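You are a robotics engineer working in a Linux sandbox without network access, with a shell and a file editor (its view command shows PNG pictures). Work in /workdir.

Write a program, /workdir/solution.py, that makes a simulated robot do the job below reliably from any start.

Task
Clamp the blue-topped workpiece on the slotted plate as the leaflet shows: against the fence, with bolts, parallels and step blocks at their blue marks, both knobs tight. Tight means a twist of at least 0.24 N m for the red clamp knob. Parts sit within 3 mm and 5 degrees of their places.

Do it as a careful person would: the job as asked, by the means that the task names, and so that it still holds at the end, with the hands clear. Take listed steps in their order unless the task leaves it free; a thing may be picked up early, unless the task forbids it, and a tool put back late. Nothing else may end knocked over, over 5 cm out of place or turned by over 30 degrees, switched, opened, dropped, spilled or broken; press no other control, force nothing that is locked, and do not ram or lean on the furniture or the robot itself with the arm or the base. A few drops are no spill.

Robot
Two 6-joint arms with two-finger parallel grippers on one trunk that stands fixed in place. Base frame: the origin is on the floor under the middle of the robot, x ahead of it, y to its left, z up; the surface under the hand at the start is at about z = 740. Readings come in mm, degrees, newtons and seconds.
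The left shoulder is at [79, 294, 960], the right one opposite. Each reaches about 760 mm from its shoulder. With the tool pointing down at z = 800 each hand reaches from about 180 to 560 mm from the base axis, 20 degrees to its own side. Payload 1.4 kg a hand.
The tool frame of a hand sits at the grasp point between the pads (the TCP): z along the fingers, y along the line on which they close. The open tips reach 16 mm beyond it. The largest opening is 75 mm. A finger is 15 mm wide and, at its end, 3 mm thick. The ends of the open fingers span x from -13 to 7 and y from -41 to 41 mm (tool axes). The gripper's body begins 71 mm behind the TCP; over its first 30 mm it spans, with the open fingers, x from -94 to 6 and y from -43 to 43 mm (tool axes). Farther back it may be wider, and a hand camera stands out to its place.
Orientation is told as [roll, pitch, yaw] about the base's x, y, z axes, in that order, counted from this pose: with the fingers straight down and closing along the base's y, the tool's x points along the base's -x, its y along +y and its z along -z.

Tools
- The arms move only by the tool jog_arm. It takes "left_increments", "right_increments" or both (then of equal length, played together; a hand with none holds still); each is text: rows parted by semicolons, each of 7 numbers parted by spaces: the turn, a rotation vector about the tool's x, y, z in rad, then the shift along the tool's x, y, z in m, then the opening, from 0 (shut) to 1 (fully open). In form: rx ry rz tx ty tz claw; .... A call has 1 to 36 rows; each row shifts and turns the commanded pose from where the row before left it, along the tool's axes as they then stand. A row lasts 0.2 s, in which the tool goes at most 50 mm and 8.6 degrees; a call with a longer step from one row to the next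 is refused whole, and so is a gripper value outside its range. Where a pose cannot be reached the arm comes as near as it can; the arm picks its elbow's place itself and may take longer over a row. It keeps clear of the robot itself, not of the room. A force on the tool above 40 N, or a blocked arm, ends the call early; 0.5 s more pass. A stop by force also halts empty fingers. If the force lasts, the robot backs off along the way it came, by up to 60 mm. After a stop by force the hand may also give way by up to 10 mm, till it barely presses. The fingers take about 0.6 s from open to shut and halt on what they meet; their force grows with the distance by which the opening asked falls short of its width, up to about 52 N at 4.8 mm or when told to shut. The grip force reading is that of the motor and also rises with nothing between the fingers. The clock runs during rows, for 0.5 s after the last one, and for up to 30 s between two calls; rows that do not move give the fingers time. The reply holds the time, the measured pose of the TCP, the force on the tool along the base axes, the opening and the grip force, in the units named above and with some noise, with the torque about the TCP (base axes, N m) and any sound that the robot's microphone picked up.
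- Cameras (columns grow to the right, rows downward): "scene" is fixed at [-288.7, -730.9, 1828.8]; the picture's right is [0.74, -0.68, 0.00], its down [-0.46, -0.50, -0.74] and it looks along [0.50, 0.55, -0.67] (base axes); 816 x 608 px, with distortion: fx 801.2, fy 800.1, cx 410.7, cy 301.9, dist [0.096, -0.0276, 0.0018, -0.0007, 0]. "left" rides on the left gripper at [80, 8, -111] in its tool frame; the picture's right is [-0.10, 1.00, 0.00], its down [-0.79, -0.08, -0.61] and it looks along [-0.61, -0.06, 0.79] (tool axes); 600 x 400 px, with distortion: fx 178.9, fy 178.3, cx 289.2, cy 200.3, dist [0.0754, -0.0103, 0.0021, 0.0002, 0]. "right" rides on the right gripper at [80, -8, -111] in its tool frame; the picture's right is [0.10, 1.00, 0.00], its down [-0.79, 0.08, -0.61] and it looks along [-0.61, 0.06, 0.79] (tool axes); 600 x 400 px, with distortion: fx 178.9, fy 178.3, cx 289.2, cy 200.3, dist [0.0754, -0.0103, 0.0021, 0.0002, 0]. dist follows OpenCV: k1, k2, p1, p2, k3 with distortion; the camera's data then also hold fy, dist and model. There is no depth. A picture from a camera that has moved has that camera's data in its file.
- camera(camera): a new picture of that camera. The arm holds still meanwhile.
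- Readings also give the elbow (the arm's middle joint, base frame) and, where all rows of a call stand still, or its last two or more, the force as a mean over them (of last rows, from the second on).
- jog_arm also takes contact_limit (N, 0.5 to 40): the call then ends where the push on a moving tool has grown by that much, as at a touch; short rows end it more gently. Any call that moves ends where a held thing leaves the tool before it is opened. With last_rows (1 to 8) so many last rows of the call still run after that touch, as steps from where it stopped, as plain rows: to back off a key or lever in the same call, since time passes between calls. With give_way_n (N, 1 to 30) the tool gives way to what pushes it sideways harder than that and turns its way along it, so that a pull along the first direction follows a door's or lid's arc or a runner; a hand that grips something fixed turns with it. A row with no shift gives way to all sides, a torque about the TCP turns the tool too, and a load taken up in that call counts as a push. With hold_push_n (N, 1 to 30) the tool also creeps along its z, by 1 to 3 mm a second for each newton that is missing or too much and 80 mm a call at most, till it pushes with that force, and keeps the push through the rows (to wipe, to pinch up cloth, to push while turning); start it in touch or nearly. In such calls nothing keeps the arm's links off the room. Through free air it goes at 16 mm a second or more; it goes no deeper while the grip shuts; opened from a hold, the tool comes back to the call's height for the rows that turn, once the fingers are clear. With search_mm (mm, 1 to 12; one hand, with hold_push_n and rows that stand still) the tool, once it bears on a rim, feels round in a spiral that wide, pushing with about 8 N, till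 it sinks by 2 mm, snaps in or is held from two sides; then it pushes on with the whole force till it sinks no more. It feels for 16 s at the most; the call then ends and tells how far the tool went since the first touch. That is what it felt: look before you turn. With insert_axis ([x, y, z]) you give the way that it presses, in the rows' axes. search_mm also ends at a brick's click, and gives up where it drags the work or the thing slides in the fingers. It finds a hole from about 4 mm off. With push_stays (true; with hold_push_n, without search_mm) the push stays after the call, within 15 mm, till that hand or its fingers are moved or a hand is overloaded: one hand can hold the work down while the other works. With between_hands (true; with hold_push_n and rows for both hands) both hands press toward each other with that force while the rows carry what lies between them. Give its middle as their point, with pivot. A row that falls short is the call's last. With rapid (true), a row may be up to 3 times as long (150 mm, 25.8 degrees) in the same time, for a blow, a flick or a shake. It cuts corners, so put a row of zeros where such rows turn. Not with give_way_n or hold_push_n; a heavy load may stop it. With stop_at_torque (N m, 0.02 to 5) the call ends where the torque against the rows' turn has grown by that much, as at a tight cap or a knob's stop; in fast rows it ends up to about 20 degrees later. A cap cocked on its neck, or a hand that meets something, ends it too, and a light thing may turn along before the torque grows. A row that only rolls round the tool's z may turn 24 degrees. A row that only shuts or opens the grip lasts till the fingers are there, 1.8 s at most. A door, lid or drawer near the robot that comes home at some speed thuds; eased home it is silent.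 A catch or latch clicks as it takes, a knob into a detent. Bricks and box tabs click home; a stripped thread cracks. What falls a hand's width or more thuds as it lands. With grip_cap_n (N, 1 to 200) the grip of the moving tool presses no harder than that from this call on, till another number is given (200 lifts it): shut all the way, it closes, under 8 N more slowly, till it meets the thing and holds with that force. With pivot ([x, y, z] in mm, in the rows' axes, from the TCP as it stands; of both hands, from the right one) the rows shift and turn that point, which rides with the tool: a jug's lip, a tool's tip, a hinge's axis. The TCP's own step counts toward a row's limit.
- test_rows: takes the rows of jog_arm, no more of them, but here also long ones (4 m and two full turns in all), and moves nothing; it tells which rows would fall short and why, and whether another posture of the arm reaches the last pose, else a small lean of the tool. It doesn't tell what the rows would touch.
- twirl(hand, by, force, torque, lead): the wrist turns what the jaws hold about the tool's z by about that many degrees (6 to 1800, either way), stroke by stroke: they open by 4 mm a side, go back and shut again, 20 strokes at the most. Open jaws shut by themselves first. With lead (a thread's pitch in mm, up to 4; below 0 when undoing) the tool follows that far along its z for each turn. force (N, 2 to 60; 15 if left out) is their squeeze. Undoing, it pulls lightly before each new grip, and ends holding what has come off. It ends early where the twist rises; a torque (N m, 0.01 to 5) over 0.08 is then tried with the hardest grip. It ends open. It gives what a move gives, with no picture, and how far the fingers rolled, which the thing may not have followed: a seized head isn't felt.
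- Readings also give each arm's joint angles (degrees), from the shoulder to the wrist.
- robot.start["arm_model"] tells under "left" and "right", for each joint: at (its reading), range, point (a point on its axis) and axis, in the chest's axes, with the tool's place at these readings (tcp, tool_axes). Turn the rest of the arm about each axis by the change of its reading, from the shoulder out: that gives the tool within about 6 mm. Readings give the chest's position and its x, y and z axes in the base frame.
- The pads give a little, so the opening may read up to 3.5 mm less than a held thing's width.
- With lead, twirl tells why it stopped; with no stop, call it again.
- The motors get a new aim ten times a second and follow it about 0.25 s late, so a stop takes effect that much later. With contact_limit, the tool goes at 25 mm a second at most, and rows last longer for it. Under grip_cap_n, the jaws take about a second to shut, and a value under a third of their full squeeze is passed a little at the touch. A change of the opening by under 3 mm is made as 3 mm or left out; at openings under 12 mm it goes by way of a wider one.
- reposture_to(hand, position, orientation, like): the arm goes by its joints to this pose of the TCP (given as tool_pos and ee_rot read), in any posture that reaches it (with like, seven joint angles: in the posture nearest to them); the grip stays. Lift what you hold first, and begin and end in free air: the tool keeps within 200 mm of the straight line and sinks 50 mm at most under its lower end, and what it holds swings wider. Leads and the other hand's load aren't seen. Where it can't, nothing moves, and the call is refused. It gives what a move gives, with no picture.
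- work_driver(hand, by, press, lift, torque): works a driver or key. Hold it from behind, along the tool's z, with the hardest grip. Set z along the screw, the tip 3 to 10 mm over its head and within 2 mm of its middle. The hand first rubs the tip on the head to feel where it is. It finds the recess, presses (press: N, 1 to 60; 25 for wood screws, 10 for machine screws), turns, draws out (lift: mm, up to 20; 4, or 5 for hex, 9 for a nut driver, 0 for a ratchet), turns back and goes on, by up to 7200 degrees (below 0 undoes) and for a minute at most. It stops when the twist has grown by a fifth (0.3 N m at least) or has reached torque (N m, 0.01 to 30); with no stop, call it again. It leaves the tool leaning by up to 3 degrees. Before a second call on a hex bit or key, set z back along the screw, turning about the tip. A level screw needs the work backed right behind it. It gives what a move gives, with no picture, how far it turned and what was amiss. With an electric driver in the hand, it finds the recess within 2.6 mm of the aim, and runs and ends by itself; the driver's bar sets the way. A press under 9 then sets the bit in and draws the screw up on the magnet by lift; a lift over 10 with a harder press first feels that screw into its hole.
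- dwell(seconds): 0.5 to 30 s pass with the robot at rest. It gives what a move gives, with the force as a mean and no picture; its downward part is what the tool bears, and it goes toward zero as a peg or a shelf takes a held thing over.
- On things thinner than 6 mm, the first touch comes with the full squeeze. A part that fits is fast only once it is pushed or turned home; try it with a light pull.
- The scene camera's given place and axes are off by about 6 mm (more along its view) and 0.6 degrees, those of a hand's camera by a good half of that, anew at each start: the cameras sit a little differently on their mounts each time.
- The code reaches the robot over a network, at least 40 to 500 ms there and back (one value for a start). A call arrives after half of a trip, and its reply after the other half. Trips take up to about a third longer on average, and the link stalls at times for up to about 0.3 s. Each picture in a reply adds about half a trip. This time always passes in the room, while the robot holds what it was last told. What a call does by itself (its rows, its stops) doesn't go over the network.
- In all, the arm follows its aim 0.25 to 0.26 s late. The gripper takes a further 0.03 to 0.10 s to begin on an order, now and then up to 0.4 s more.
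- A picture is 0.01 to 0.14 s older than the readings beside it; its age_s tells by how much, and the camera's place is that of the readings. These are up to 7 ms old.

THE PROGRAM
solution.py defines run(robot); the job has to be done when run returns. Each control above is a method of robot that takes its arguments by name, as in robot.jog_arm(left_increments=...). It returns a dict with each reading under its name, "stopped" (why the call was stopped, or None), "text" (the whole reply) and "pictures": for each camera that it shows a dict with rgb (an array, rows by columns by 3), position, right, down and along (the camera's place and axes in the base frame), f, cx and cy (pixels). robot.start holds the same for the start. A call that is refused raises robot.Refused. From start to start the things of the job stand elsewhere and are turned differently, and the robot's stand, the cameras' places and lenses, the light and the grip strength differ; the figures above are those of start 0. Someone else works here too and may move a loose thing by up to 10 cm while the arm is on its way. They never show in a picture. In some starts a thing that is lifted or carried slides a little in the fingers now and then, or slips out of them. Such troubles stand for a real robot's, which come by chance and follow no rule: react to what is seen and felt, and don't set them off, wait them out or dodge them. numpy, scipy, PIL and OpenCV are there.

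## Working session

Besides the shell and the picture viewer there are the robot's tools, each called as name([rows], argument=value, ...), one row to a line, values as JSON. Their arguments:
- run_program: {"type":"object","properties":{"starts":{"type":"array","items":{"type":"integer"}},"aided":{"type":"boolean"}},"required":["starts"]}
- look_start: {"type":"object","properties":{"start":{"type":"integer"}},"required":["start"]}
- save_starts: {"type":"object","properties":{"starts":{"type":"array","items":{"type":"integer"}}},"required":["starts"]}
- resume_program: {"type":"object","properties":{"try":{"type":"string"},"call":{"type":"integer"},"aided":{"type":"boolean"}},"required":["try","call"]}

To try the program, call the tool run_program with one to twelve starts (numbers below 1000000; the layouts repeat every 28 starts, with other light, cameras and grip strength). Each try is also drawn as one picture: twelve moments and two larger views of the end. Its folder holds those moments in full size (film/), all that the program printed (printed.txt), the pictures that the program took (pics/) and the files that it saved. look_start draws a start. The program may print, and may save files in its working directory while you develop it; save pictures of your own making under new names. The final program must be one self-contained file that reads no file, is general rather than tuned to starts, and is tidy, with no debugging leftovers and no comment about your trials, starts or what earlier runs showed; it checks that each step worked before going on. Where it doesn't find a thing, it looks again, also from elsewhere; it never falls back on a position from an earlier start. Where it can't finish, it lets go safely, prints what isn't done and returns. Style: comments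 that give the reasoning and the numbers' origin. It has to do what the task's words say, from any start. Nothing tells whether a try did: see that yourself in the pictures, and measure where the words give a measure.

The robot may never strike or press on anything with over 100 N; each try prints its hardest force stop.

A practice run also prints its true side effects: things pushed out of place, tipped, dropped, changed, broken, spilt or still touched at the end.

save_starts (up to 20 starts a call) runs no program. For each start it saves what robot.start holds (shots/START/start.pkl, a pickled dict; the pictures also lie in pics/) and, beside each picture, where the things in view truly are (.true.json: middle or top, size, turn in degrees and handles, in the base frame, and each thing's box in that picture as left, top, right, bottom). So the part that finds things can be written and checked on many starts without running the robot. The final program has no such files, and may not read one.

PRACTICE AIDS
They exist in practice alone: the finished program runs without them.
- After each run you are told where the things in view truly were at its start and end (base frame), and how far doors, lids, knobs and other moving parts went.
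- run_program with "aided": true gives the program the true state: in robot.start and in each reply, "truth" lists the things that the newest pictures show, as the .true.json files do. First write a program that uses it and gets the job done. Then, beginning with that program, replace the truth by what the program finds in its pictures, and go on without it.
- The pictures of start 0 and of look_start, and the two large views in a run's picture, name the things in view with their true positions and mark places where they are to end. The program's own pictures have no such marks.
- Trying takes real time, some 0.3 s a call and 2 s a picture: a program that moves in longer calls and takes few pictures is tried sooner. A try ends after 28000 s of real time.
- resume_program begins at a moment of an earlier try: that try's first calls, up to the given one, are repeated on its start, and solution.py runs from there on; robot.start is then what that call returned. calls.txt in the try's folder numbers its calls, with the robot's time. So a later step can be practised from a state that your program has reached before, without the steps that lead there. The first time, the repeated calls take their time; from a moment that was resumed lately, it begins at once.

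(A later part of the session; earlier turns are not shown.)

run_program(starts=[400,401,402,403,404,405,406,407,408,409,410,411], aided=false)

```text
start 400: the program ran to its end; ended at 2310 s after 1464 calls; force stops 0; side effects: none; picture: runs/054_start400/film.png
truly, at the start (base frame, mm): stop fence middle [511.0, -93.0, 759.0], turned 176.0 degrees; blue-topped workpiece middle [306.0, 373.0, 750.0], turned -167.0 degrees; slot bolt middle [568.0, -176.0, 787.0], turned -97.0 degrees; short parallel middle [349.0, 243.0, 748.0], turned -92.0 degrees; tall step block middle [574.0, 247.0, 762.0], turned -73.0 degrees; strap clamp middle [458.0, 356.0, 745.0], turned -81.0 degrees; thick washer middle [419.0, -159.0, 759.0], turned -97.0 degrees; slot bolt middle [560.0, -244.0, 787.0], turned -97.0 degrees; short parallel middle [371.0, 299.0, 748.0], turned -123.0 degrees; tall step block middle [600.0, 315.0, 762.0], turned -91.0 degrees; strap clamp middle [515.0, 322.0, 745.0], turned -80.0 degrees; thick washer middle [411.0, -227.0, 759.0], turned -97.0 degrees; red clamp knob middle [304.0, -91.0, 750.0], turned 152.0 degrees; red clamp knob middle [311.0, -196.0, 758.0], turned 94.0 degrees; clamping kit board middle [455.0, -197.0, 752.0], turned -97.0 degrees; bearing cap middle [380.0, -305.0, 746.0], turned 0.0 degrees
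truly, at the end (base frame, mm): stop fence middle [482.0, 90.0, 779.0], turned -90.0 degrees; blue-topped workpiece middle [450.0, 89.0, 796.0], turned 90.0 degrees; slot bolt middle [450.0, 133.0, 796.0], turned -95.0 degrees; short parallel middle [439.0, 70.0, 778.0], turned -88.0 degrees; tall step block middle [450.0, 13.0, 792.0], turned -91.0 degrees; strap clamp middle [450.0, 144.0, 811.0], turned 90.0 degrees; thick washer middle [450.0, 48.0, 818.0], turned -69.0 degrees; slot bolt middle [450.0, 48.0, 796.0], turned -95.0 degrees; short parallel middle [438.0, 110.0, 778.0], turned -90.0 degrees; tall step block middle [450.0, 168.0, 792.0], turned 90.0 degrees; strap clamp middle [450.0, 37.0, 811.0], turned -90.0 degrees; thick washer middle [450.0, 133.0, 818.0], turned -29.0 degrees; red clamp knob middle [450.0, 48.0, 830.0], turned 63.0 degrees; red clamp knob middle [450.0, 133.0, 830.0], turned -3.0 degrees; short gib strip middle [323.0, -436.0, 751.0], turned 0.0 degrees; long gib strip middle [373.0, -448.0, 751.0], turned 0.0 degrees
Mishap: a step block does not sit in the fingers as it should.
The workpiece is clamped.

start 401: the program ran to its end; ended at 2135 s after 1548 calls; force stops 0; side effects: none; picture: runs/054_start401/film.png
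truly, at the start (base frame, mm): stop fence middle [571.0, -158.0, 763.0], turned -94.0 degrees; blue-topped workpiece middle [356.0, 235.0, 750.0], turned 45.0 degrees; slot bolt middle [627.0, -174.0, 787.0], turned -86.0 degrees; short parallel middle [368.0, 141.0, 748.0], turned -33.0 degrees; tall step block middle [637.0, 155.0, 762.0], turned 150.0 degrees; strap clamp middle [532.0, 274.0, 745.0], turned -86.0 degrees; thick washer middle [477.0, -184.0, 759.0], turned -86.0 degrees; slot bolt middle [632.0, -241.0, 787.0], turned -86.0 degrees; short parallel middle [451.0, 246.0, 748.0], turned -83.0 degrees; tall step block middle [760.0, 320.0, 762.0], turned 55.0 degrees; strap clamp middle [612.0, 254.0, 745.0], turned 137.0 degrees; thick washer middle [482.0, -251.0, 759.0], turned -86.0 degrees; red clamp knob middle [351.0, -57.0, 750.0], turned -36.0 degrees; red clamp knob middle [326.0, -211.0, 750.0], turned 135.0 degrees; short gib strip middle [373.0, -486.0, 751.0], turned 0.0 degrees; long gib strip middle [423.0, -498.0, 751.0], turned 0.0 degrees
truly, at the end (base frame, mm): stop fence middle [532.0, 40.0, 779.0], turned -90.0 degrees; blue-topped workpiece middle [500.0, 40.0, 796.0], turned -90.0 degrees; slot bolt middle [500.0, 85.0, 796.0], turned -95.0 degrees; short parallel middle [489.0, 21.0, 778.0], turned -90.0 degrees; tall step block middle [501.0, -37.0, 792.0], turned -89.0 degrees; strap clamp middle [500.0, -14.0, 811.0], turned -90.0 degrees; thick washer middle [500.0, -3.0, 818.0], turned -43.0 degrees; slot bolt middle [500.0, -3.0, 796.0], turned -95.0 degrees; short parallel middle [489.0, 60.0, 778.0], turned -89.0 degrees; tall step block middle [500.0, 118.0, 792.0], turned 89.0 degrees; strap clamp middle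 [500.0, 94.0, 811.0], turned 90.0 degrees; thick washer middle [500.0, 84.0, 818.0], turned -28.0 degrees; red clamp knob middle [500.0, -3.0, 830.0], turned -7.0 degrees; red clamp knob middle [500.0, 85.0, 830.0], turned 26.0 degrees; short gib strip middle [373.0, -486.0, 751.0], turned 0.0 degrees; long gib strip middle [423.0, -498.0, 751.0], turned 0.0 degrees
Mishap: a step block is 1.4 mm off its place.
The workpiece is clamped.

start 402: the program ran to its end; ended at 1953 s after 1337 calls; force stops 0; side effects: none; picture: runs/054_start402/film.png
truly, at the start (base frame, mm): stop fence middle [477.0, -211.0, 767.0], turned -24.0 degrees; blue-topped workpiece middle [321.0, 348.0, 750.0], turned -125.0 degrees; slot bolt middle [560.0, -138.0, 787.0], turned -90.0 degrees; short parallel middle [305.0, 250.0, 748.0], turned -58.0 degrees; tall step block middle [579.0, 207.0, 762.0], turned -149.0 degrees; strap clamp middle [498.0, 352.0, 745.0], turned -82.0 degrees; thick washer middle [410.0, -138.0, 759.0], turned -90.0 degrees; slot bolt middle [560.0, -206.0, 787.0], turned -90.0 degrees; short parallel middle [411.0, 372.0, 748.0], turned 105.0 degrees; tall step block middle [593.0, 329.0, 762.0], turned 180.0 degrees; strap clamp middle [543.0, 343.0, 745.0], turned -90.0 degrees; thick washer middle [410.0, -206.0, 759.0], turned -90.0 degrees; red clamp knob middle [307.0, -10.0, 750.0], turned 123.0 degrees; red clamp knob middle [307.0, -279.0, 750.0], turned -137.0 degrees; short gib strip middle [323.0, -436.0, 751.0], turned 0.0 degrees; long gib strip middle [373.0, -448.0, 751.0], turned 0.0 degrees
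truly, at the end (base frame, mm): stop fence middle [482.0, 90.0, 779.0], turned 91.0 degrees; blue-topped workpiece middle [450.0, 90.0, 796.0], turned 91.0 degrees; slot bolt middle [450.0, 133.0, 796.0], turned -95.0 degrees; short parallel middle [439.0, 70.0, 778.0], turned -89.0 degrees; tall step block middle [450.0, 12.0, 792.0], turned -90.0 degrees; strap clamp middle [450.0, 37.0, 811.0], turned -90.0 degrees; thick washer middle [450.0, 47.0, 818.0], turned -47.0 degrees; slot bolt middle [450.0, 47.0, 796.0], turned -95.0 degrees; short parallel middle [439.0, 110.0, 778.0], turned 90.0 degrees; tall step block middle [449.0, 168.0, 792.0], turned 89.0 degrees; strap clamp middle [450.0, 143.0, 811.0], turned 89.0 degrees; thick washer middle [450.0, 133.0, 818.0], turned -89.0 degrees; red clamp knob middle [450.0, 47.0, 830.0], turned -158.0 degrees; red clamp knob middle [450.0, 133.0, 830.0], turned -139.0 degrees; short gib strip middle [323.0, -436.0, 751.0], turned 0.0 degrees; long gib strip middle [373.0, -448.0, 751.0], turned 0.0 degrees
The workpiece is clamped.

start 403: the program ran to its end; ended at 2356 s after 1388 calls; force stops 0; side effects: none; picture: runs/054_start403/film.png
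truly, at the start (base frame, mm): stop fence middle [446.0, -131.0, 759.0], turned -47.0 degrees; blue-topped workpiece middle [282.0, 286.0, 750.0], turned -65.0 degrees; slot bolt middle [524.0, -220.0, 787.0], turned -93.0 degrees; short parallel middle [364.0, 286.0, 748.0], turned 145.0 degrees; tall step block middle [536.0, 201.0, 762.0], turned 56.0 degrees; strap clamp middle [444.0, 323.0, 745.0], turned -81.0 degrees; thick washer middle [374.0, -212.0, 759.0], turned -93.0 degrees; slot bolt middle [521.0, -288.0, 787.0], turned -93.0 degrees; short parallel middle [371.0, 363.0, 748.0], turned -109.0 degrees; tall step block middle [614.0, 314.0, 762.0], turned -35.0 degrees; strap clamp middle [504.0, 307.0, 745.0], turned -79.0 degrees; thick washer middle [371.0, -280.0, 759.0], turned -93.0 degrees; red clamp knob middle [301.0, -144.0, 750.0], turned 164.0 degrees; red clamp knob middle [237.0, -243.0, 750.0], turned -69.0 degrees; short gib strip middle [273.0, -486.0, 751.0], turned 0.0 degrees; long gib strip middle [323.0, -498.0, 751.0], turned 0.0 degrees
truly, at the end (base frame, mm): stop fence middle [432.0, 40.0, 779.0], turned 90.0 degrees; blue-topped workpiece middle [400.0, 39.0, 796.0], turned -90.0 degrees; slot bolt middle [400.0, 84.0, 796.0], turned -95.0 degrees; short parallel middle [387.0, 20.0, 778.0], turned 91.0 degrees; tall step block middle [401.0, -38.0, 792.0], turned -89.0 degrees; strap clamp middle [400.0, 94.0, 811.0], turned 90.0 degrees; thick washer middle [400.0, -2.0, 818.0], turned 121.0 degrees; slot bolt middle [400.0, -1.0, 796.0], turned -95.0 degrees; short parallel middle [389.0, 59.0, 778.0], turned -90.0 degrees; tall step block middle [400.0, 118.0, 792.0], turned 90.0 degrees; strap clamp middle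 [400.0, -15.0, 811.0], turned -91.0 degrees; thick washer middle [400.0, 83.0, 818.0], turned -21.0 degrees; red clamp knob middle [400.0, -1.0, 830.0], turned -90.0 degrees; red clamp knob middle [400.0, 84.0, 830.0], turned 91.0 degrees; short gib strip middle [273.0, -486.0, 751.0], turned 0.0 degrees; long gib strip middle [323.0, -498.0, 751.0], turned 0.0 degrees
Mishap: the left arm was stopped (stopped in row 6 (left hand): the held thing left the tool; the commanded pose is now the measured one).
The workpiece is clamped.

start 404: the program ran to its end; ended at 3304 s after 1800 calls; force stops 0; side effects: none; picture: runs/054_start404/film.png
truly, at the start (base frame, mm): stop fence middle [568.0, -364.0, 755.0], turned -96.0 degrees; blue-topped workpiece middle [362.0, 228.0, 750.0], turned -158.0 degrees; slot bolt middle [610.0, -288.0, 787.0], turned -90.0 degrees; short parallel middle [398.0, 134.0, 748.0], turned 131.0 degrees; tall step block middle [623.0, -27.0, 762.0], turned 97.0 degrees; strap clamp middle [501.0, 152.0, 745.0], turned 168.0 degrees; thick washer middle [460.0, -288.0, 759.0], turned -90.0 degrees; slot bolt middle [610.0, -356.0, 787.0], turned -90.0 degrees; short parallel middle [621.0, 98.0, 748.0], turned -75.0 degrees; tall step block middle [674.0, 197.0, 762.0], turned 140.0 degrees; strap clamp middle [602.0, 207.0, 745.0], turned -94.0 degrees; thick washer middle [460.0, -356.0, 759.0], turned -90.0 degrees; red clamp knob middle [402.0, -221.0, 750.0], turned -112.0 degrees; red clamp knob middle [361.0, -462.0, 750.0], turned 50.0 degrees; float bowl middle [260.0, 615.0, 766.0], turned 0.0 degrees; red sealing washer middle [330.0, 615.0, 758.0], turned 0.0 degrees
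truly, at the end (base frame, mm): stop fence middle [532.0, -60.0, 779.0], turned -90.0 degrees; blue-topped workpiece middle [500.0, -60.0, 796.0], turned -90.0 degrees; slot bolt middle [500.0, -18.0, 796.0], turned -95.0 degrees; short parallel middle [488.0, -41.0, 778.0], turned 90.0 degrees; tall step block middle [500.0, -138.0, 792.0], turned -90.0 degrees; strap clamp middle [500.0, -114.0, 811.0], turned -90.0 degrees; thick washer middle [500.0, -104.0, 818.0], turned -94.0 degrees; slot bolt middle [500.0, -103.0, 796.0], turned -95.0 degrees; short parallel middle [488.0, -81.0, 778.0], turned -89.0 degrees; tall step block middle [499.0, 18.0, 792.0], turned 90.0 degrees; strap clamp middle [500.0, -7.0, 811.0], turned 90.0 degrees; thick washer middle [500.0, -18.0, 818.0], turned -114.0 degrees; red clamp knob middle [500.0, -103.0, 830.0], turned 92.0 degrees; red clamp knob middle [500.0, -18.0, 830.0], turned -86.0 degrees; short gib strip middle [373.0, -586.0, 751.0], turned 0.0 degrees; carburetor parts board middle [315.0, 615.0, 752.0], turned 0.0 degrees
Mishap: a parallel is 5.5 mm off its place.
Mishap: a step block does not sit in the fingers as it should.
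Mishap: a step block is 3.3 mm off its place.
The workpiece is clamped.

start 405: the program ran to its end; ended at 2216 s after 1559 calls; force stops 0; side effects: none; picture: runs/054_start405/film.png
truly, at the start (base frame, mm): stop fence middle [462.0, -245.0, 767.0], turned -6.0 degrees; blue-topped workpiece middle [265.0, 211.0, 750.0], turned -73.0 degrees; slot bolt middle [532.0, -243.0, 787.0], turned -85.0 degrees; short parallel middle [382.0, 161.0, 748.0], turned -40.0 degrees; tall step block middle [531.0, -21.0, 762.0], turned -160.0 degrees; strap clamp middle [449.0, 145.0, 745.0], turned 93.0 degrees; thick washer middle [383.0, -257.0, 759.0], turned -85.0 degrees; slot bolt middle [538.0, -311.0, 787.0], turned -85.0 degrees; short parallel middle [354.0, 230.0, 748.0], turned -64.0 degrees; tall step block middle [545.0, 240.0, 762.0], turned -87.0 degrees; strap clamp middle [604.0, 216.0, 745.0], turned -73.0 degrees; thick washer middle [389.0, -324.0, 759.0], turned -85.0 degrees; red clamp knob middle [230.0, -239.0, 750.0], turned -121.0 degrees; red clamp knob middle [269.0, -401.0, 750.0], turned 75.0 degrees; clamping kit board middle [426.0, -287.0, 752.0], turned -85.0 degrees; knurled bowl nut middle [285.0, 615.0, 755.0], turned 0.0 degrees
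truly, at the end (base frame, mm): stop fence middle [432.0, -60.0, 779.0], turned -91.0 degrees; blue-topped workpiece middle [400.0, -61.0, 796.0], turned -90.0 degrees; slot bolt middle [400.0, -16.0, 796.0], turned -95.0 degrees; short parallel middle [388.0, -80.0, 778.0], turned -90.0 degrees; tall step block middle [400.0, -139.0, 792.0], turned -90.0 degrees; strap clamp middle [400.0, -114.0, 811.0], turned -90.0 degrees; thick washer middle [399.0, -102.0, 818.0], turned -72.0 degrees; slot bolt middle [400.0, -102.0, 796.0], turned -95.0 degrees; short parallel middle [388.0, -41.0, 778.0], turned -90.0 degrees; tall step block middle [400.0, 18.0, 792.0], turned 91.0 degrees; strap clamp middle [400.0, -5.0, 811.0], turned 89.0 degrees; thick washer middle [400.0, -16.0, 818.0], turned -148.0 degrees; red clamp knob middle [400.0, -102.0, 830.0], turned -2.0 degrees; red clamp knob middle [400.0, -16.0, 830.0], turned -79.0 degrees; bearing cap middle [330.0, -455.0, 746.0], turned 0.0 degrees; short gib strip middle [273.0, -586.0, 751.0], turned 0.0 degrees
Mishap: a bolt does not sit in the fingers as it should.
Mishap: a parallel is 1.8 mm off its place.
The workpiece is clamped.

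start 406: the program ran to its end; ended at 2417 s after 1496 calls; force stops 0; side effects: none; picture: runs/054_start406/film.png
truly, at the start (base frame, mm): stop fence middle [537.0, -374.0, 759.0], turned 145.0 degrees; blue-topped workpiece middle [281.0, 230.0, 750.0], turned 146.0 degrees; slot bolt middle [537.0, -229.0, 787.0], turned -92.0 degrees; short parallel middle [259.0, 150.0, 748.0], turned -122.0 degrees; tall step block middle [523.0, 108.0, 762.0], turned -3.0 degrees; strap clamp middle [424.0, 207.0, 745.0], turned 150.0 degrees; thick washer middle [388.0, -224.0, 759.0], turned -92.0 degrees; slot bolt middle [535.0, -297.0, 787.0], turned -92.0 degrees; short parallel middle [389.0, 289.0, 748.0], turned -20.0 degrees; tall step block middle [538.0, 184.0, 762.0], turned -86.0 degrees; strap clamp middle [498.0, 271.0, 745.0], turned -86.0 degrees; thick washer middle [385.0, -292.0, 759.0], turned -92.0 degrees; red clamp knob middle [249.0, -127.0, 750.0], turned 122.0 degrees; red clamp knob middle [313.0, -290.0, 758.0], turned -92.0 degrees; clamping kit board middle [426.0, -259.0, 752.0], turned -92.0 degrees; bearing cap middle [330.0, -405.0, 746.0], turned 0.0 degrees
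truly, at the end (base frame, mm): stop fence middle [432.0, -10.0, 779.0], turned 90.0 degrees; blue-topped workpiece middle [400.0, -11.0, 796.0], turned 90.0 degrees; slot bolt middle [400.0, 35.0, 796.0], turned -95.0 degrees; short parallel middle [389.0, -30.0, 778.0], turned 89.0 degrees; tall step block middle [399.0, -89.0, 792.0], turned -90.0 degrees; strap clamp middle [399.0, -65.0, 811.0], turned -90.0 degrees; thick washer middle [399.0, -53.0, 818.0], turned 121.0 degrees; slot bolt middle [400.0, -53.0, 796.0], turned -95.0 degrees; short parallel middle [387.0, 11.0, 778.0], turned -90.0 degrees; tall step block middle [400.0, 67.0, 792.0], turned 90.0 degrees; strap clamp middle [400.0, 43.0, 811.0], turned 89.0 degrees; thick washer middle [400.0, 34.0, 818.0], turned 118.0 degrees; red clamp knob middle [400.0, -53.0, 830.0], turned -136.0 degrees; red clamp knob middle [400.0, 35.0, 830.0], turned 139.0 degrees; short gib strip middle [273.0, -536.0, 751.0], turned 0.0 degrees; long gib strip middle [323.0, -548.0, 751.0], turned 0.0 degrees
Mishap: the left arm was stopped (stopped in row 3 (left hand): the held thing left the tool; the commanded pose is now the measured one).
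The workpiece is clamped.

start 407: the program ran to its end; ended at 2481 s after 1622 calls; force stops 0; side effects: none; picture: runs/054_start407/film.png
truly, at the start (base frame, mm): stop fence middle [555.0, -148.0, 759.0], turned 51.0 degrees; blue-topped workpiece middle [310.0, 210.0, 750.0], turned -164.0 degrees; slot bolt middle [585.0, -273.0, 787.0], turned -88.0 degrees; short parallel middle [411.0, 190.0, 748.0], turned 73.0 degrees; tall step block middle [568.0, 105.0, 762.0], turned 168.0 degrees; strap clamp middle [499.0, 239.0, 745.0], turned -92.0 degrees; thick washer middle [436.0, -279.0, 759.0], turned -88.0 degrees; slot bolt middle [588.0, -341.0, 787.0], turned -88.0 degrees; short parallel middle [356.0, 327.0, 748.0], turned 172.0 degrees; tall step block middle [673.0, 248.0, 762.0], turned 71.0 degrees; strap clamp middle [595.0, 260.0, 745.0], turned -86.0 degrees; thick washer middle [438.0, -347.0, 759.0], turned -88.0 degrees; red clamp knob middle [312.0, -188.0, 750.0], turned 176.0 degrees; red clamp knob middle [354.0, -318.0, 758.0], turned -36.0 degrees; short gib strip middle [323.0, -536.0, 751.0], turned 0.0 degrees; long gib strip middle [373.0, -548.0, 751.0], turned 0.0 degrees
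truly, at the end (base frame, mm): stop fence middle [482.0, -10.0, 779.0], turned 90.0 degrees; blue-topped workpiece middle [449.0, -11.0, 796.0], turned 91.0 degrees; slot bolt middle [450.0, 32.0, 796.0], turned -95.0 degrees; short parallel middle [438.0, -28.0, 778.0], turned 91.0 degrees; tall step block middle [450.0, -88.0, 792.0], turned -90.0 degrees; strap clamp middle [450.0, -64.0, 811.0], turned -90.0 degrees; thick washer middle [449.0, -53.0, 818.0], turned -25.0 degrees; slot bolt middle [450.0, -52.0, 796.0], turned -95.0 degrees; short parallel middle [438.0, 10.0, 778.0], turned 91.0 degrees; tall step block middle [449.0, 68.0, 792.0], turned 90.0 degrees; strap clamp middle [450.0, 41.0, 811.0], turned 87.0 degrees; thick washer middle [450.0, 32.0, 818.0], turned 143.0 degrees; red clamp knob middle [450.0, -52.0, 830.0], turned -112.0 degrees; red clamp knob middle [450.0, 32.0, 830.0], turned -52.0 degrees; short gib strip middle [323.0, -536.0, 751.0], turned 0.0 degrees; long gib strip middle [373.0, -548.0, 751.0], turned 0.0 degrees
Mishap: the left arm was stopped (stopped in row 5 (left hand): the held thing left the tool; the commanded pose is now the measured one).
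Mishap: a strap has slid too far in the fingers.
Not done: a strap is 4.1 mm off its place.

start 408: the program ran to its end; ended at 2361 s after 1639 calls; force stops 0; side effects: none; picture: runs/054_start408/film.png
truly, at the start (base frame, mm): stop fence middle [524.0, -359.0, 759.0], turned 150.0 degrees; blue-topped workpiece middle [347.0, 264.0, 750.0], turned -87.0 degrees; slot bolt middle [604.0, -225.0, 787.0], turned -95.0 degrees; short parallel middle [388.0, 133.0, 748.0], turned -66.0 degrees; tall step block middle [617.0, 113.0, 762.0], turned 107.0 degrees; strap clamp middle [542.0, 223.0, 745.0], turned -90.0 degrees; thick washer middle [455.0, -211.0, 759.0], turned -95.0 degrees; slot bolt middle [599.0, -292.0, 787.0], turned -95.0 degrees; short parallel middle [454.0, 231.0, 748.0], turned -92.0 degrees; tall step block middle [711.0, 261.0, 762.0], turned 53.0 degrees; strap clamp middle [603.0, 226.0, 745.0], turned -88.0 degrees; thick washer middle [449.0, -279.0, 759.0], turned -95.0 degrees; red clamp knob middle [409.0, -225.0, 758.0], turned 113.0 degrees; red clamp knob middle [349.0, -413.0, 752.0], turned -19.0 degrees; short gib strip middle [373.0, -536.0, 751.0], turned 0.0 degrees; bearing cap middle [378.0, -439.0, 746.0], turned -33.0 degrees
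truly, at the end (base frame, mm): stop fence middle [532.0, -10.0, 779.0], turned 90.0 degrees; blue-topped workpiece middle [500.0, -10.0, 796.0], turned -90.0 degrees; slot bolt middle [500.0, 33.0, 796.0], turned -95.0 degrees; short parallel middle [488.0, -29.0, 778.0], turned -90.0 degrees; tall step block middle [500.0, -88.0, 792.0], turned -90.0 degrees; strap clamp middle [499.0, -65.0, 811.0], turned -90.0 degrees; thick washer middle [499.0, -52.0, 818.0], turned -115.0 degrees; slot bolt middle [500.0, -52.0, 796.0], turned -95.0 degrees; short parallel middle [488.0, 9.0, 778.0], turned -90.0 degrees; tall step block middle [500.0, 68.0, 792.0], turned 89.0 degrees; strap clamp middle [500.0, 44.0, 811.0], turned 90.0 degrees; thick washer middle [500.0, 33.0, 818.0], turned -40.0 degrees; red clamp knob middle [500.0, -52.0, 830.0], turned -30.0 degrees; red clamp knob middle [500.0, 33.0, 830.0], turned 47.0 degrees; bearing cap middle [378.0, -439.0, 746.0], turned -33.0 degrees; short gib strip middle [373.0, -536.0, 751.0], turned 0.0 degrees
Mishap: the fingers did not get down round a workpiece.
Mishap: the fingers did not get down round a workpiece.
The workpiece is clamped.

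start 409: the program ran to its end; ended at 1028 s after 584 calls; force stops 13, the hardest at 44 N; side effects: none; picture: runs/054_start409/film.png
truly, at the start (base frame, mm): stop fence middle [547.0, -182.0, 759.0], turned 86.0 degrees; blue-topped workpiece middle [306.0, 124.0, 750.0], turned 10.0 degrees; slot bolt middle [584.0, -266.0, 787.0], turned -95.0 degrees; short parallel middle [451.0, 229.0, 748.0], turned -148.0 degrees; tall step block middle [586.0, 177.0, 762.0], turned 176.0 degrees; strap clamp middle [349.0, 231.0, 745.0], turned 126.0 degrees; thick washer middle [434.0, -253.0, 759.0], turned -95.0 degrees; slot bolt middle [578.0, -334.0, 787.0], turned -95.0 degrees; short parallel middle [467.0, 318.0, 748.0], turned 15.0 degrees; tall step block middle [671.0, 250.0, 762.0], turned -150.0 degrees; strap clamp middle [557.0, 104.0, 745.0], turned -87.0 degrees; thick washer middle [428.0, -321.0, 759.0], turned -95.0 degrees; red clamp knob middle [280.0, -128.0, 750.0], turned -82.0 degrees; red clamp knob middle [346.0, -339.0, 758.0], turned 70.0 degrees; short gib strip middle [323.0, -536.0, 751.0], turned 0.0 degrees; long gib strip middle [373.0, -548.0, 751.0], turned 0.0 degrees
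truly, at the end (base frame, mm): stop fence middle [482.0, -10.0, 779.0], turned 90.0 degrees; blue-topped workpiece middle [450.0, -9.0, 796.0], turned -90.0 degrees; slot bolt middle [450.0, 33.0, 795.0], turned -90.0 degrees; short parallel middle [439.0, -30.0, 778.0], turned -89.0 degrees; tall step block middle [450.0, -88.0, 792.0], turned -89.0 degrees; strap clamp middle [349.0, 231.0, 745.0], turned 126.0 degrees; thick washer middle [434.0, -253.0, 759.0], turned -95.0 degrees; slot bolt middle [451.0, -52.0, 795.0], turned -90.0 degrees; short parallel middle [438.0, 10.0, 778.0], turned 90.0 degrees; tall step block middle [450.0, 69.0, 792.0], turned 90.0 degrees; strap clamp middle [565.0, 20.0, 745.0], turned -86.0 degrees; thick washer middle [428.0, -321.0, 759.0], turned -95.0 degrees; red clamp knob middle [280.0, -128.0, 750.0], turned -82.0 degrees; red clamp knob middle [346.0, -339.0, 758.0], turned 70.0 degrees; short gib strip middle [323.0, -536.0, 751.0], turned 0.0 degrees; long gib strip middle [373.0, -548.0, 751.0], turned 0.0 degrees
Mishap: the left arm was stopped (stopped in row 5 (left hand): the force on the tool passed its limit at 43 N (the readings are from after the stop); the commanded pose is now the measured one).
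Mishap: the left arm was stopped (stopped in row 5 (left hand): the force on the tool passed its limit at 43 N (the readings are from after the stop); the commanded pose is now the measured one).
Mishap: the left arm was stopped (stopped in row 5 (left hand): the force on the tool passed its limit at 44 N (the readings are from after the stop); the commanded pose is now the measured one).
Mishap: the left arm was stopped (stopped in row 5 (left hand): the force on the tool passed its limit at 44 N (the readings are from after the stop); the commanded pose is now the measured one).
Mishap: the left arm was stopped (stopped in row 6 (left hand): the force on the tool passed its limit at 40 N (the readings are from after the stop); the commanded pose is now the measured one).
Mishap: the left arm was stopped (stopped in row 6 (left hand): the force on the tool passed its limit at 41 N (the readings are from after the stop); the commanded pose is now the measured one).
Mishap: the left arm was stopped (stopped in row 5 (left hand): the force on the tool passed its limit at 43 N (the readings are from after the stop); the commanded pose is now the measured one).
Mishap: the left arm was stopped (stopped in row 5 (left hand): the force on the tool passed its limit at 43 N (the readings are from after the stop); the commanded pose is now the measured one).
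Mishap: the left arm was stopped (stopped in row 5 (left hand): the force on the tool passed its limit at 42 N (the readings are from after the stop); the commanded pose is now the measured one).
Mishap: the left arm was stopped (stopped in row 5 (left hand): the force on the tool passed its limit at 42 N (the readings are from after the stop); the commanded pose is now the measured one).
Not done: a strap could not be put in its place; strap not placed; strap not placed; washer not placed; washer not placed; knob not placed; knob not placed.

start 410: the program ran to its end; ended at 2443 s after 1569 calls; force stops 0; side effects: none; picture: runs/054_start410/film.png
truly, at the start (base frame, mm): stop fence middle [515.0, -393.0, 769.0], turned -91.0 degrees; blue-topped workpiece middle [316.0, 221.0, 750.0], turned -37.0 degrees; slot bolt middle [591.0, -360.0, 787.0], turned -91.0 degrees; short parallel middle [384.0, 103.0, 748.0], turned 28.0 degrees; tall step block middle [573.0, -9.0, 762.0], turned 156.0 degrees; strap clamp middle [464.0, 223.0, 745.0], turned -104.0 degrees; thick washer middle [441.0, -357.0, 759.0], turned -91.0 degrees; slot bolt middle [589.0, -428.0, 787.0], turned -91.0 degrees; short parallel middle [461.0, 142.0, 748.0], turned -128.0 degrees; tall step block middle [631.0, 195.0, 762.0], turned 28.0 degrees; strap clamp middle [533.0, 113.0, 745.0], turned -117.0 degrees; thick washer middle [439.0, -425.0, 759.0], turned -91.0 degrees; red clamp knob middle [313.0, -251.0, 750.0], turned 174.0 degrees; red clamp knob middle [319.0, -445.0, 753.0], turned -101.0 degrees; red sealing washer middle [280.0, 565.0, 758.0], turned 0.0 degrees; knurled bowl nut middle [335.0, 565.0, 755.0], turned 0.0 degrees
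truly, at the end (base frame, mm): stop fence middle [482.0, -110.0, 779.0], turned -91.0 degrees; blue-topped workpiece middle [450.0, -110.0, 796.0], turned -90.0 degrees; slot bolt middle [450.0, -66.0, 796.0], turned -95.0 degrees; short parallel middle [439.0, -130.0, 778.0], turned -90.0 degrees; tall step block middle [450.0, -189.0, 792.0], turned -90.0 degrees; strap clamp middle [449.0, -56.0, 811.0], turned 90.0 degrees; thick washer middle [449.0, -152.0, 818.0], turned 93.0 degrees; slot bolt middle [450.0, -152.0, 796.0], turned -95.0 degrees; short parallel middle [438.0, -90.0, 778.0], turned -90.0 degrees; tall step block middle [451.0, -32.0, 792.0], turned 90.0 degrees; strap clamp middle [450.0, -165.0, 811.0], turned -90.0 degrees; thick washer middle [449.0, -66.0, 818.0], turned 124.0 degrees; red clamp knob middle [450.0, -152.0, 830.0], turned 152.0 degrees; red clamp knob middle [450.0, -66.0, 830.0], turned 81.0 degrees; float bowl middle [210.0, 565.0, 766.0], turned 0.0 degrees; red sealing washer middle [280.0, 565.0, 758.0], turned 0.0 degrees
Mishap: a strap is 2.7 mm off its place.
The workpiece is clamped.

start 411: the program ran to its end; ended at 3347 s after 1822 calls; force stops 0; side effects: none; picture: runs/054_start411/film.png
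truly, at the start (base frame, mm): stop fence middle [493.0, -201.0, 751.0], turned 66.0 degrees; blue-topped workpiece middle [314.0, 171.0, 750.0], turned -21.0 degrees; slot bolt middle [583.0, -247.0, 787.0], turned -84.0 degrees; short parallel middle [396.0, 239.0, 748.0], turned 27.0 degrees; tall step block middle [607.0, 75.0, 762.0], turned -81.0 degrees; strap clamp middle [495.0, 254.0, 745.0], turned -92.0 degrees; thick washer middle [434.0, -262.0, 759.0], turned -84.0 degrees; slot bolt middle [590.0, -315.0, 787.0], turned -84.0 degrees; short parallel middle [319.0, 323.0, 748.0], turned 81.0 degrees; tall step block middle [717.0, 246.0, 762.0], turned 30.0 degrees; strap clamp middle [567.0, 234.0, 745.0], turned -101.0 degrees; thick washer middle [441.0, -330.0, 759.0], turned -84.0 degrees; red clamp knob middle [256.0, -270.0, 750.0], turned -158.0 degrees; red clamp knob middle [384.0, -302.0, 758.0], turned -168.0 degrees; short gib strip middle [323.0, -536.0, 751.0], turned 0.0 degrees; long gib strip middle [373.0, -548.0, 751.0], turned 0.0 degrees
truly, at the end (base frame, mm): stop fence middle [482.0, -10.0, 779.0], turned -90.0 degrees; blue-topped workpiece middle [450.0, -11.0, 796.0], turned -90.0 degrees; slot bolt middle [450.0, 34.0, 796.0], turned -95.0 degrees; short parallel middle [438.0, -31.0, 778.0], turned 91.0 degrees; tall step block middle [451.0, -88.0, 792.0], turned -90.0 degrees; strap clamp middle [451.0, 44.0, 811.0], turned 88.0 degrees; thick washer middle [450.0, -52.0, 818.0], turned -23.0 degrees; slot bolt middle [450.0, -52.0, 796.0], turned -95.0 degrees; short parallel middle [438.0, 10.0, 778.0], turned -90.0 degrees; tall step block middle [449.0, 68.0, 792.0], turned 92.0 degrees; strap clamp middle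 [450.0, -63.0, 811.0], turned -90.0 degrees; thick washer middle [450.0, 33.0, 818.0], turned -167.0 degrees; red clamp knob middle [450.0, 33.0, 830.0], turned -48.0 degrees; red clamp knob middle [450.0, -52.0, 830.0], turned 49.0 degrees; short gib strip middle [323.0, -536.0, 751.0], turned 0.0 degrees; long gib strip middle [373.0, -548.0, 751.0], turned 0.0 degrees
Mishap: a bolt is 2.5 mm off its place.
Mishap: a parallel is 2.6 mm off its place.
Mishap: a step block is 2.6 mm off its place.
Mishap: a strap is 1.9 mm off its place.
The workpiece is clamped.
```

```bash
cd /workdir; ls runs/054_start409 runs/054_start409/film; ls runs/054_start409/pics | wc -l; grep -n -i "stopp\|limit" runs/054_start409/calls.txt | head -20; sed -n 1,3p runs/054_start409/calls.txt | cut -c1-300
```

```text
runs/054_start409:
calls.txt
film
film.png
pics
printed.txt
solution.py

runs/054_start409/film:
00_0s.png
01_35s.png
02_62s.png
03_98s.png
04_180s.png
05_251s.png
06_319s.png
07_445s.png
08_624s.png
09_816s.png
10_907s.png
11_1028s.png
306
1 1.1 s jog_arm
2 2.5 s jog_arm
3 3.5 s reposture_to
```

View /workdir/runs/054_start409/film.png

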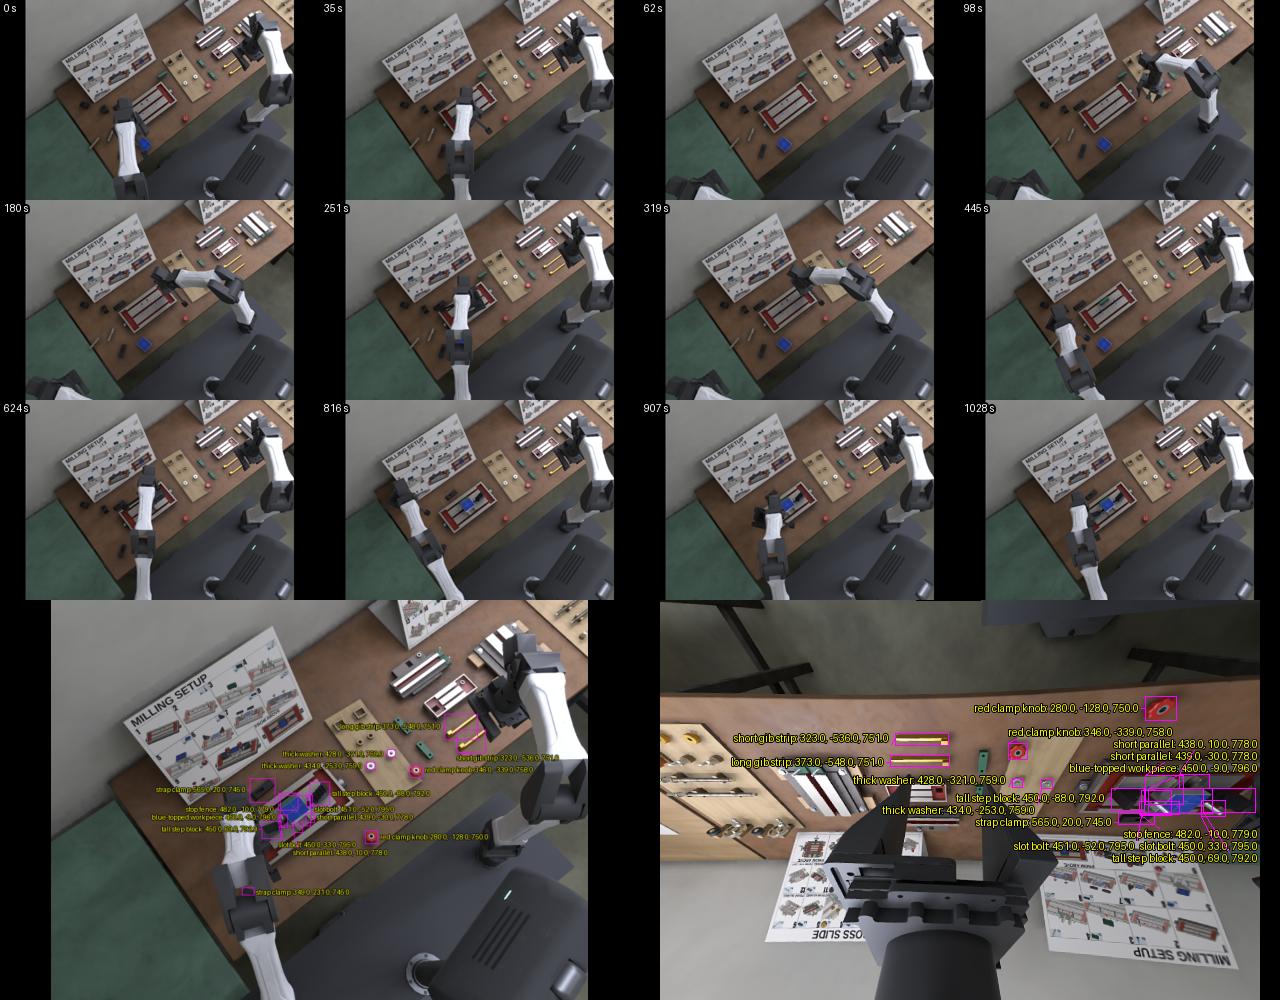

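```bash
cd /workdir && cat src/70_rig.py src/60_bench.py
```

```text
# ---------------------------------------------------------------- looking and getting about

PARKED = np.array([-35.0, 0.0, 100.0, 75.0, 90.0, -30.0])  # out to the arm's own side
CRUISE = TABLE + 46  # above any part that someone may have put in the way


def hand_poses(headings, tilts):
    """Tool orientations with level closing axis: turned about z, then the fingers tipped forward."""
    pairs = grid(headings, tilts)
    return turn(Z, pairs[:, 0]) @ FINGERS_DOWN @ turn(Y, -pairs[:, 1]), pairs


def body_room(q):
    """By how many mm the hand stays out of the robot's guard round its beam and its shoulder,
    and its camera away from the upper arm."""
    tool = forward(q, 1)
    balls = apply(tool, GUARD_BALLS[:, :3])
    beam = norm((balls[..., ::2] - [140, 850]).clip(0), axis=-1)
    post = norm((balls - SHOULDER + [0, 0, 60]).clip([-np.inf, -np.inf, 0]), axis=-1) - 60
    upper_arm = shift(*SHOULDER) @ turn(Z, -q[..., 0]) @ shift(SHOULDER_OFFSET) @ turn(Y, q[..., 1])
    camera = (inv(upper_arm) @ tool @ CAMERA_MOUNT[1])[..., :3, 3]
    camera[..., Z] -= camera[..., Z].clip(-60, UPPER_ARM)
    return np.minimum((np.minimum(beam, post) - GUARD_BALLS[:, 3]).min(-1), norm(camera, axis=-1) - 95)


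def comfort(q, slack=0):
    """A cost that grows near the joints' limits; infinite where the arm has no room to trim or
    comes too close to the robot itself."""
    room = joint_room(q)
    cost, sound = np.full(room.shape, np.inf), room > 3 - slack
    cost[sound] = np.where(body_room(q[sound]) > -slack, 8 / np.maximum(room[sound], 3), np.inf)
    return cost


def stretch(q):
    """From 0 to 1, how nearly straight the arm is; then it jerks by 3 mm instead of 1."""
    return ramp(np.nan_to_num(q[..., 2]), 55, 35)


def joint_path(waypoints):
    """Points about two degrees apart on the straight joint moves through the waypoints."""
    return np.vstack([np.linspace(a, b, int(abs(b - a).max() / 2) + 2)
                      for a, b in zip(waypoints, waypoints[1:])])


class Rig:
    """The two arms with their cameras, and the bench as far as it is known."""

    def __init__(self, robot):
        self.arms = [Arm(robot, "left"), Arm(robot, "right")]
        self.bench = Bench()

    def other(self, arm):
        return self.arms[arm is self.arms[0]]

    def snap(self, arm, search=False):
        """Take a picture and, where it shows enough of the plate, calibrate the arm by it."""
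        picture, model = arm.picture(), arm.model

        def plate_in_camera(state):
            return inv(model.tool(arm.q, arm.play, state) @ model.mount(state))

        def view(locked=False):
            blockers = hand_blockers(arm.tool, arm.width + 0.4 if arm.load else arm.opening)
            return View(picture, inv(plate_in_camera(model.state)), blockers, arm.brown, locked)

        others = self.bench.solids()[1:]
        if arm.load:
            others.append((arm.load.kind.solid, arm.tool @ arm.hold))
        first = view()
        if search:
            loose = np.diag([6, 6, 10, 3, 3, 2.0])
            fit = best_fit([first], PLATE_MARKS, plate_guesses(first), loose)
            fit = Fit([first], PLATE_MARKS, fit.pose, loose)
        else:
            fit = Fit([first], PLATE_MARKS, np.eye(4), 1.5 * model.doubt(plate_in_camera), others)
        if fit.count <= 150 or fit.support <= 0.5:
            return first
        model.absorb(plate_in_camera, inv(first.pose) @ fit.pose, fit.information)
        return view(locked=True)

    def see_fingers(self, arm):
        """Find how the camera sits on its mount, from the fingers' outline."""
        model = arm.model

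        def hand_in_camera(state):
            return inv(model.mount(state))

        view = View(arm.picture(), model.mount())
        basis = 1.5 * model.doubt(hand_in_camera)
        fit = Fit([view], finger_marks(arm.opening), np.eye(4), basis)
        if fit.support > 0.5:
            model.absorb(hand_in_camera, inv(view.pose) @ fit.pose, fit.information)

    def calibrate(self, arm):
        """Find the plate, then learn the arm's errors from views of it all round."""
        self.other(arm).follow([PARKED], 34)
        for x, y in ((330, 130), (300, 40), (380, 200), (260, 130)):
            arm.follow([backward(shift(x, arm.side * y, 965) @ FINGERS_DOWN, arm.side)], 34)
            arm.synchronise()
            for opening in (25, MAX_OPENING):
                arm.grip(opening)
                self.see_fingers(arm)
            if self.snap(arm, search=True).locked:
                break
        else:
            raise Mishap("the slotted plate was not found")
        self.bench.fixtures[BEAM] = arm.model.base()
        views = []
        for heading, tilt, distance in ((0, 20, 270), (-25, 35, 250), (-60, 20, 230),
                                        (35, 15, 220), (-20, 50, 200)):
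            for view in self.look(arm, (0, 0, 0), distance, heading=heading * arm.side, tilt=tilt):
                views.append(view if view.locked else self.snap(arm, search=True))
        self.bench.fixtures[BEAM] = arm.model.base()
        arm.brown[:] = table_brown(views)

    def room(self, arm, relief, tools, headroom):
        """Sideways room of the hand and its load."""
        room = relief.hand_room(tools, arm.opening, headroom)
        if arm.load:
            room = np.minimum(room, relief.room(apply(tools @ arm.hold, arm.load.kind.skin), headroom))
        return room

    def rise(self, arm, q, height):
        """Waypoints from q upward; aslant where the arm cannot go straight up."""
        tool = arm.model.tool(q)
        inward = unit((arm.shoulder - tool[:3, 3]) * [1, 1, 0])
        for slant in (0, 0.4, -0.4, 0.9, -0.9):
            offsets = np.outer(np.linspace(0, height, height // 25 + 2), slant * inward + [0, 0, 1])
            path = arm.joints(np.array([shift(*offset) @ tool for offset in offsets[1:]]))
            if np.isfinite(comfort(path, 2)).all():
                return list(path)
        return []

    def route(self, arm, goal):
        """The lowest way to the joint angles `goal` that has room, or else the roomiest."""
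        relief, options = self.bench.relief(floor=CRUISE), []
        between = np.r_[(arm.q[0] + goal[0]) / 2, 10, 95, 70, 90, (arm.q[5] + goal[5]) / 2]
        for height, detour in [(h, []) for h in (0, 20, 45, 75, 110, 160)] + [(75, [between])]:
            up, down = ([q, *self.rise(arm, q, height)] if height else [q] for q in (arm.q, goal))
            path = joint_path([up[-1], *detour, down[-1]])
            room = self.room(arm, relief, arm.model.tool(path), 7)
            # Each end has been judged by itself, so only the way between them counts.
            away = np.minimum(abs(path - arm.q).max(1), abs(path - goal).max(1)) > 1.5
            faults = (room[away] < 5).sum() + 3 * np.isinf(comfort(path[away], 3)).sum()
            options.append((faults, [*up[1:], *detour, *down[::-1]]))
            if not faults:
                break
        return min(options, key=lambda option: option[0])[1]

    def travel(self, arm, goal):
        """Go to the joint angles `goal`, with the other arm out of the way."""
        if goal is not PARKED and abs(self.other(arm).q - PARKED).max() > 10:
            self.travel(self.other(arm), PARKED)
        arm.follow(self.route(arm, goal), 34)
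        arm.synchronise()

    def viewpoint(self, arm, point, distance, radius=40, heading=None, tilt=0, avoid=()):
        """Joint angles from which the camera sees `point` clear of the fingers, or None.

        The line of sight is about `tilt` from the vertical, and unlike those of the views in
        `avoid`.
        """
        poses, pairs = hand_poses(np.arange(-180, 180, 15), np.arange(-30, 61, 10))
        # Between the picture's upper edge and the fingertips there are 44 degrees of free sight.
        half = min(np.degrees(np.arctan(radius / distance)), 21)
        down = np.tan(np.radians(np.linspace(half - 5, 35 - half, 3)))
        rays = unit(np.array([(-x, y, 1) for x in down for y in (-0.45, 0, 0.45)]))
        mount = arm.model.mount()[:3, 3]
        tools = np.repeat(poses, len(rays), 0)
        pairs, rays = np.repeat(pairs, len(rays), 0), np.tile(rays, (len(poses), 1))
        sight = np.einsum("nij,nj->ni", tools[:, :3, :3], rays)
        tools[:, :3, 3] = point - distance * sight - tools[:, :3, :3] @ mount
        q = arm.joints(tools)
        cost = comfort(q) + arm.distrust(q) + abs(np.nan_to_num(q) - arm.q).max(1) / 120 + abs(rays[:, 1])
        cost += abs(np.degrees(np.arccos(-sight[:, 2].clip(-1, 1))) - tilt) / 15
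        if heading is not None:
            cost += abs((pairs[:, 0] - heading + 180) % 360 - 180) / 20
        for view in avoid:
            cost += 4 * np.exp(-(norm(sight - unit(point - view.eye), axis=1) / 0.5) ** 2)
        for solid, pose in self.bench.fixtures.items():
            eyes = apply(inv(pose), point - distance * sight)
            middle, front = apply(inv(pose), point + [[0, 0, 5], [-radius / 2, 0, 5]])
            cost[solid.hides(eyes, middle)] += np.inf if solid is BEAM else 2
            cost[solid.hides(eyes, front)] += 4 if solid is BEAM else 2
        best = np.argsort(cost)[:min(300, np.isfinite(cost).sum())]
        best = best[self.room(arm, self.bench.relief(floor=CRUISE), tools[best], 10) >= 12]
        return q[best[0]] if len(best) else None

    def look(self, arm, point, distance, **wishes):
        """A list with one view of the point; it is empty where the arm has no view of it."""
        for extra in (0, 30, 70, 130):
            q = self.viewpoint(arm, np.array(point, float), distance + extra, **wishes)
            if q is not None:
                with contextlib.suppress(Mishap):  # an arm that is stopped tries from farther off
                    self.travel(arm, q)
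                    return [self.snap(arm)]
        return []


# ---------------------------------------------------------------- the bench

class Relief:
    """Height map of the bench in 1 mm cells, to tell how much room a hand has.

    A hand that is above the map can also be lifted straight out.
    """

    CORNER, SIZE = np.array([-450, -600]), (850, 1250)
    MARGINS = np.array([0, 1, 2, 3, 5, 8, 12, 20])

    def __init__(self, solids, floor):
        height = np.full(self.SIZE, floor, np.float32)
        for solid, pose in solids:
            self.stamp(height, solid, pose)
        discs = [cv2.getStructuringElement(cv2.MORPH_ELLIPSE, (2 * m + 1,) * 2) if m < 6
                 else np.ones((int(1.7 * m) | 1,) * 2, np.uint8) for m in self.MARGINS]
        self.maps = np.stack([cv2.dilate(height, disc) for disc in discs], -1)

    def stamp(self, height, solid, pose):
        for piece, planes in zip(solid.pieces, solid.planes):
            corners = apply(pose, piece)[:, :2] - self.CORNER
            low = np.floor(corners.min(0)).astype(int).clip(0, self.SIZE)
            high = np.ceil(corners.max(0) + 1).astype(int).clip(0, self.SIZE)
            x, y = np.ogrid[low[0]:high[0], low[1]:high[1]]
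            top, bottom = np.inf, -np.inf
            for a, b, c, d in np.unique(planes, axis=0) @ inv(pose):
                level = a * (x + self.CORNER[0]) + b * (y + self.CORNER[1]) + d
                if c > -1e-4:
                    top = np.minimum(top, -level / max(c, 1e-4))
                else:
                    bottom = np.maximum(bottom, -level / c)
            cells = height[low[0]:high[0], low[1]:high[1]]
            np.maximum(cells, top, out=cells, where=top > bottom, casting="unsafe")

    def below(self, points):
        """The greatest height within each of the MARGINS round the points."""
        cells = np.rint(points[..., :2] - self.CORNER).astype(int).clip(0, np.subtract(self.SIZE, 1))
        return self.maps[cells[..., 0], cells[..., 1]]

    def room(self, points, headroom):
        """Sideways room (mm) of each set of points; -1 if one lacks `headroom` below it."""
        above = points[..., 2:].astype(np.float32) - np.float32(headroom) > self.below(points)
        return np.r_[-1, self.MARGINS][above.all(-2).sum(-1)]

    def hand_room(self, tools, opening, headroom=1.0):
        """Sideways room of the whole hand at each pose. The body is modelled more coarsely
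        than the fingers, so it is given 3 mm more below and 5 mm more all round."""
        room = self.room(apply(tools, BODY_SKIN), headroom + 3)
        room = np.where(room == self.MARGINS[-1], room, room - 5)
        opening = np.broadcast_to(opening, room.shape)
        for side in (1, -1):
            free = room >= 0
            finger = (FINGER_SKIN + opening[free, None, None] * [0, 0.5, 0]) * [1, side, 1]
            room[free] = np.minimum(room[free], self.room(apply(tools[free], finger), headroom))
        return room


class Bench:
    """What is known to lie where."""

    PARTS = {BOLT: 2, FENCE: 1, PARALLEL: 2, WORKPIECE: 1, BLOCK: 2, STRAP: 2, WASHER: 2, KNOB: 2}
    CELL = 2.5
    LITTER_TOP = TABLE + 24  # the other jobs' parts on this table are no higher

    def __init__(self):
        self.things = [Thing(kind) for kind, count in self.PARTS.items() for _ in range(count)]
        self.begun = False
        self.fixtures = {PLATE: np.eye(4)}
        self.zones = {LEAFLET_ZONE: np.eye(4), TALL_ZONE: np.eye(4)}  # these bar hands, not sight
        self.table = level_grid((TABLE_FRONT, 330), (TABLE_RIGHT, TABLE_LEFT), self.CELL, TABLE)
        self.litter = np.zeros(self.table.shape[:2], bool)  # where things of no known kind lie

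    def missing(self, kind=None):
        return [t for t in self.things if t.pose is None and kind in (None, t.kind)]

    def solids(self, but=()):
        return [*self.fixtures.items(),
                *[(t.kind.solid, t.pose) for t in self.things if t.pose is not None and t not in but]]

    def relief(self, but=(), floor=TABLE):
        return Relief([*self.solids(but), *self.zones.items()], floor)

    def ground(self, centre, half):
        """The part of the table within `half` of a point, raised where the board lies, and
        where the plate does once anything can have fallen on it."""
        first, last = self.cells(centre - half), self.cells(centre + half)
        points = self.table[first[0]:last[0] + 1, first[1]:last[1] + 1].copy()
        for solid, half_size, top in ((BOARD, (150, 62), TABLE + 8), (PLATE, (70, 142), 0)):
            if solid in self.fixtures and (solid is BOARD or self.begun):
                local = apply(inv(self.fixtures[solid]), points)[..., :2]
                points[(abs(local) < half_size).all(-1), 2] = top
        return points

    def cells(self, points):
        cells = np.rint((points[..., :2] - self.table[0, 0, :2]) / self.CELL).astype(int)
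        return cells.clip(0, np.subtract(self.litter.shape, 1))

    def in_litter(self, points):
        """For each set of points, how deep (mm) it may dip into things of no known kind."""
        i, j = np.moveaxis(self.cells(points), -1, 0)
        return (self.litter[i, j] * (self.LITTER_TOP - points[..., 2])).max(-1, initial=0)

    def chart(self, views):
        """Note where something unknown covers the table."""
        covered, _ = mosaic(views, self.table, not_table, self.solids())
        # A part hides some table in each view; only what is never bare has a footing there.
        litter = cv2.morphologyEx(np.uint8(covered > 0.75), cv2.MORPH_OPEN, np.ones((3, 3))) > 0
        near_known = Relief(self.solids(), TABLE).below(self.table)[..., 4] > TABLE + 1
        self.litter = litter & ~near_known

    def free_spots(self, kind, but):
        """Points of the table where a part can be put down, and the free room round each."""
        taken = self.litter | (self.relief(but).below(self.table)[..., 0] > TABLE + 1)
        taken[:6] = taken[:, -6:] = True  # the table's front and left edges
        room = cv2.distanceTransform(np.uint8(~taken), cv2.DIST_L2, 5) * self.CELL
        spots, room = self.table[::4, ::4].reshape(-1, 3), room[::4, ::4].ravel()
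        enough = room > kind.solid.radius + 4
        return spots[enough], room[enough]
```

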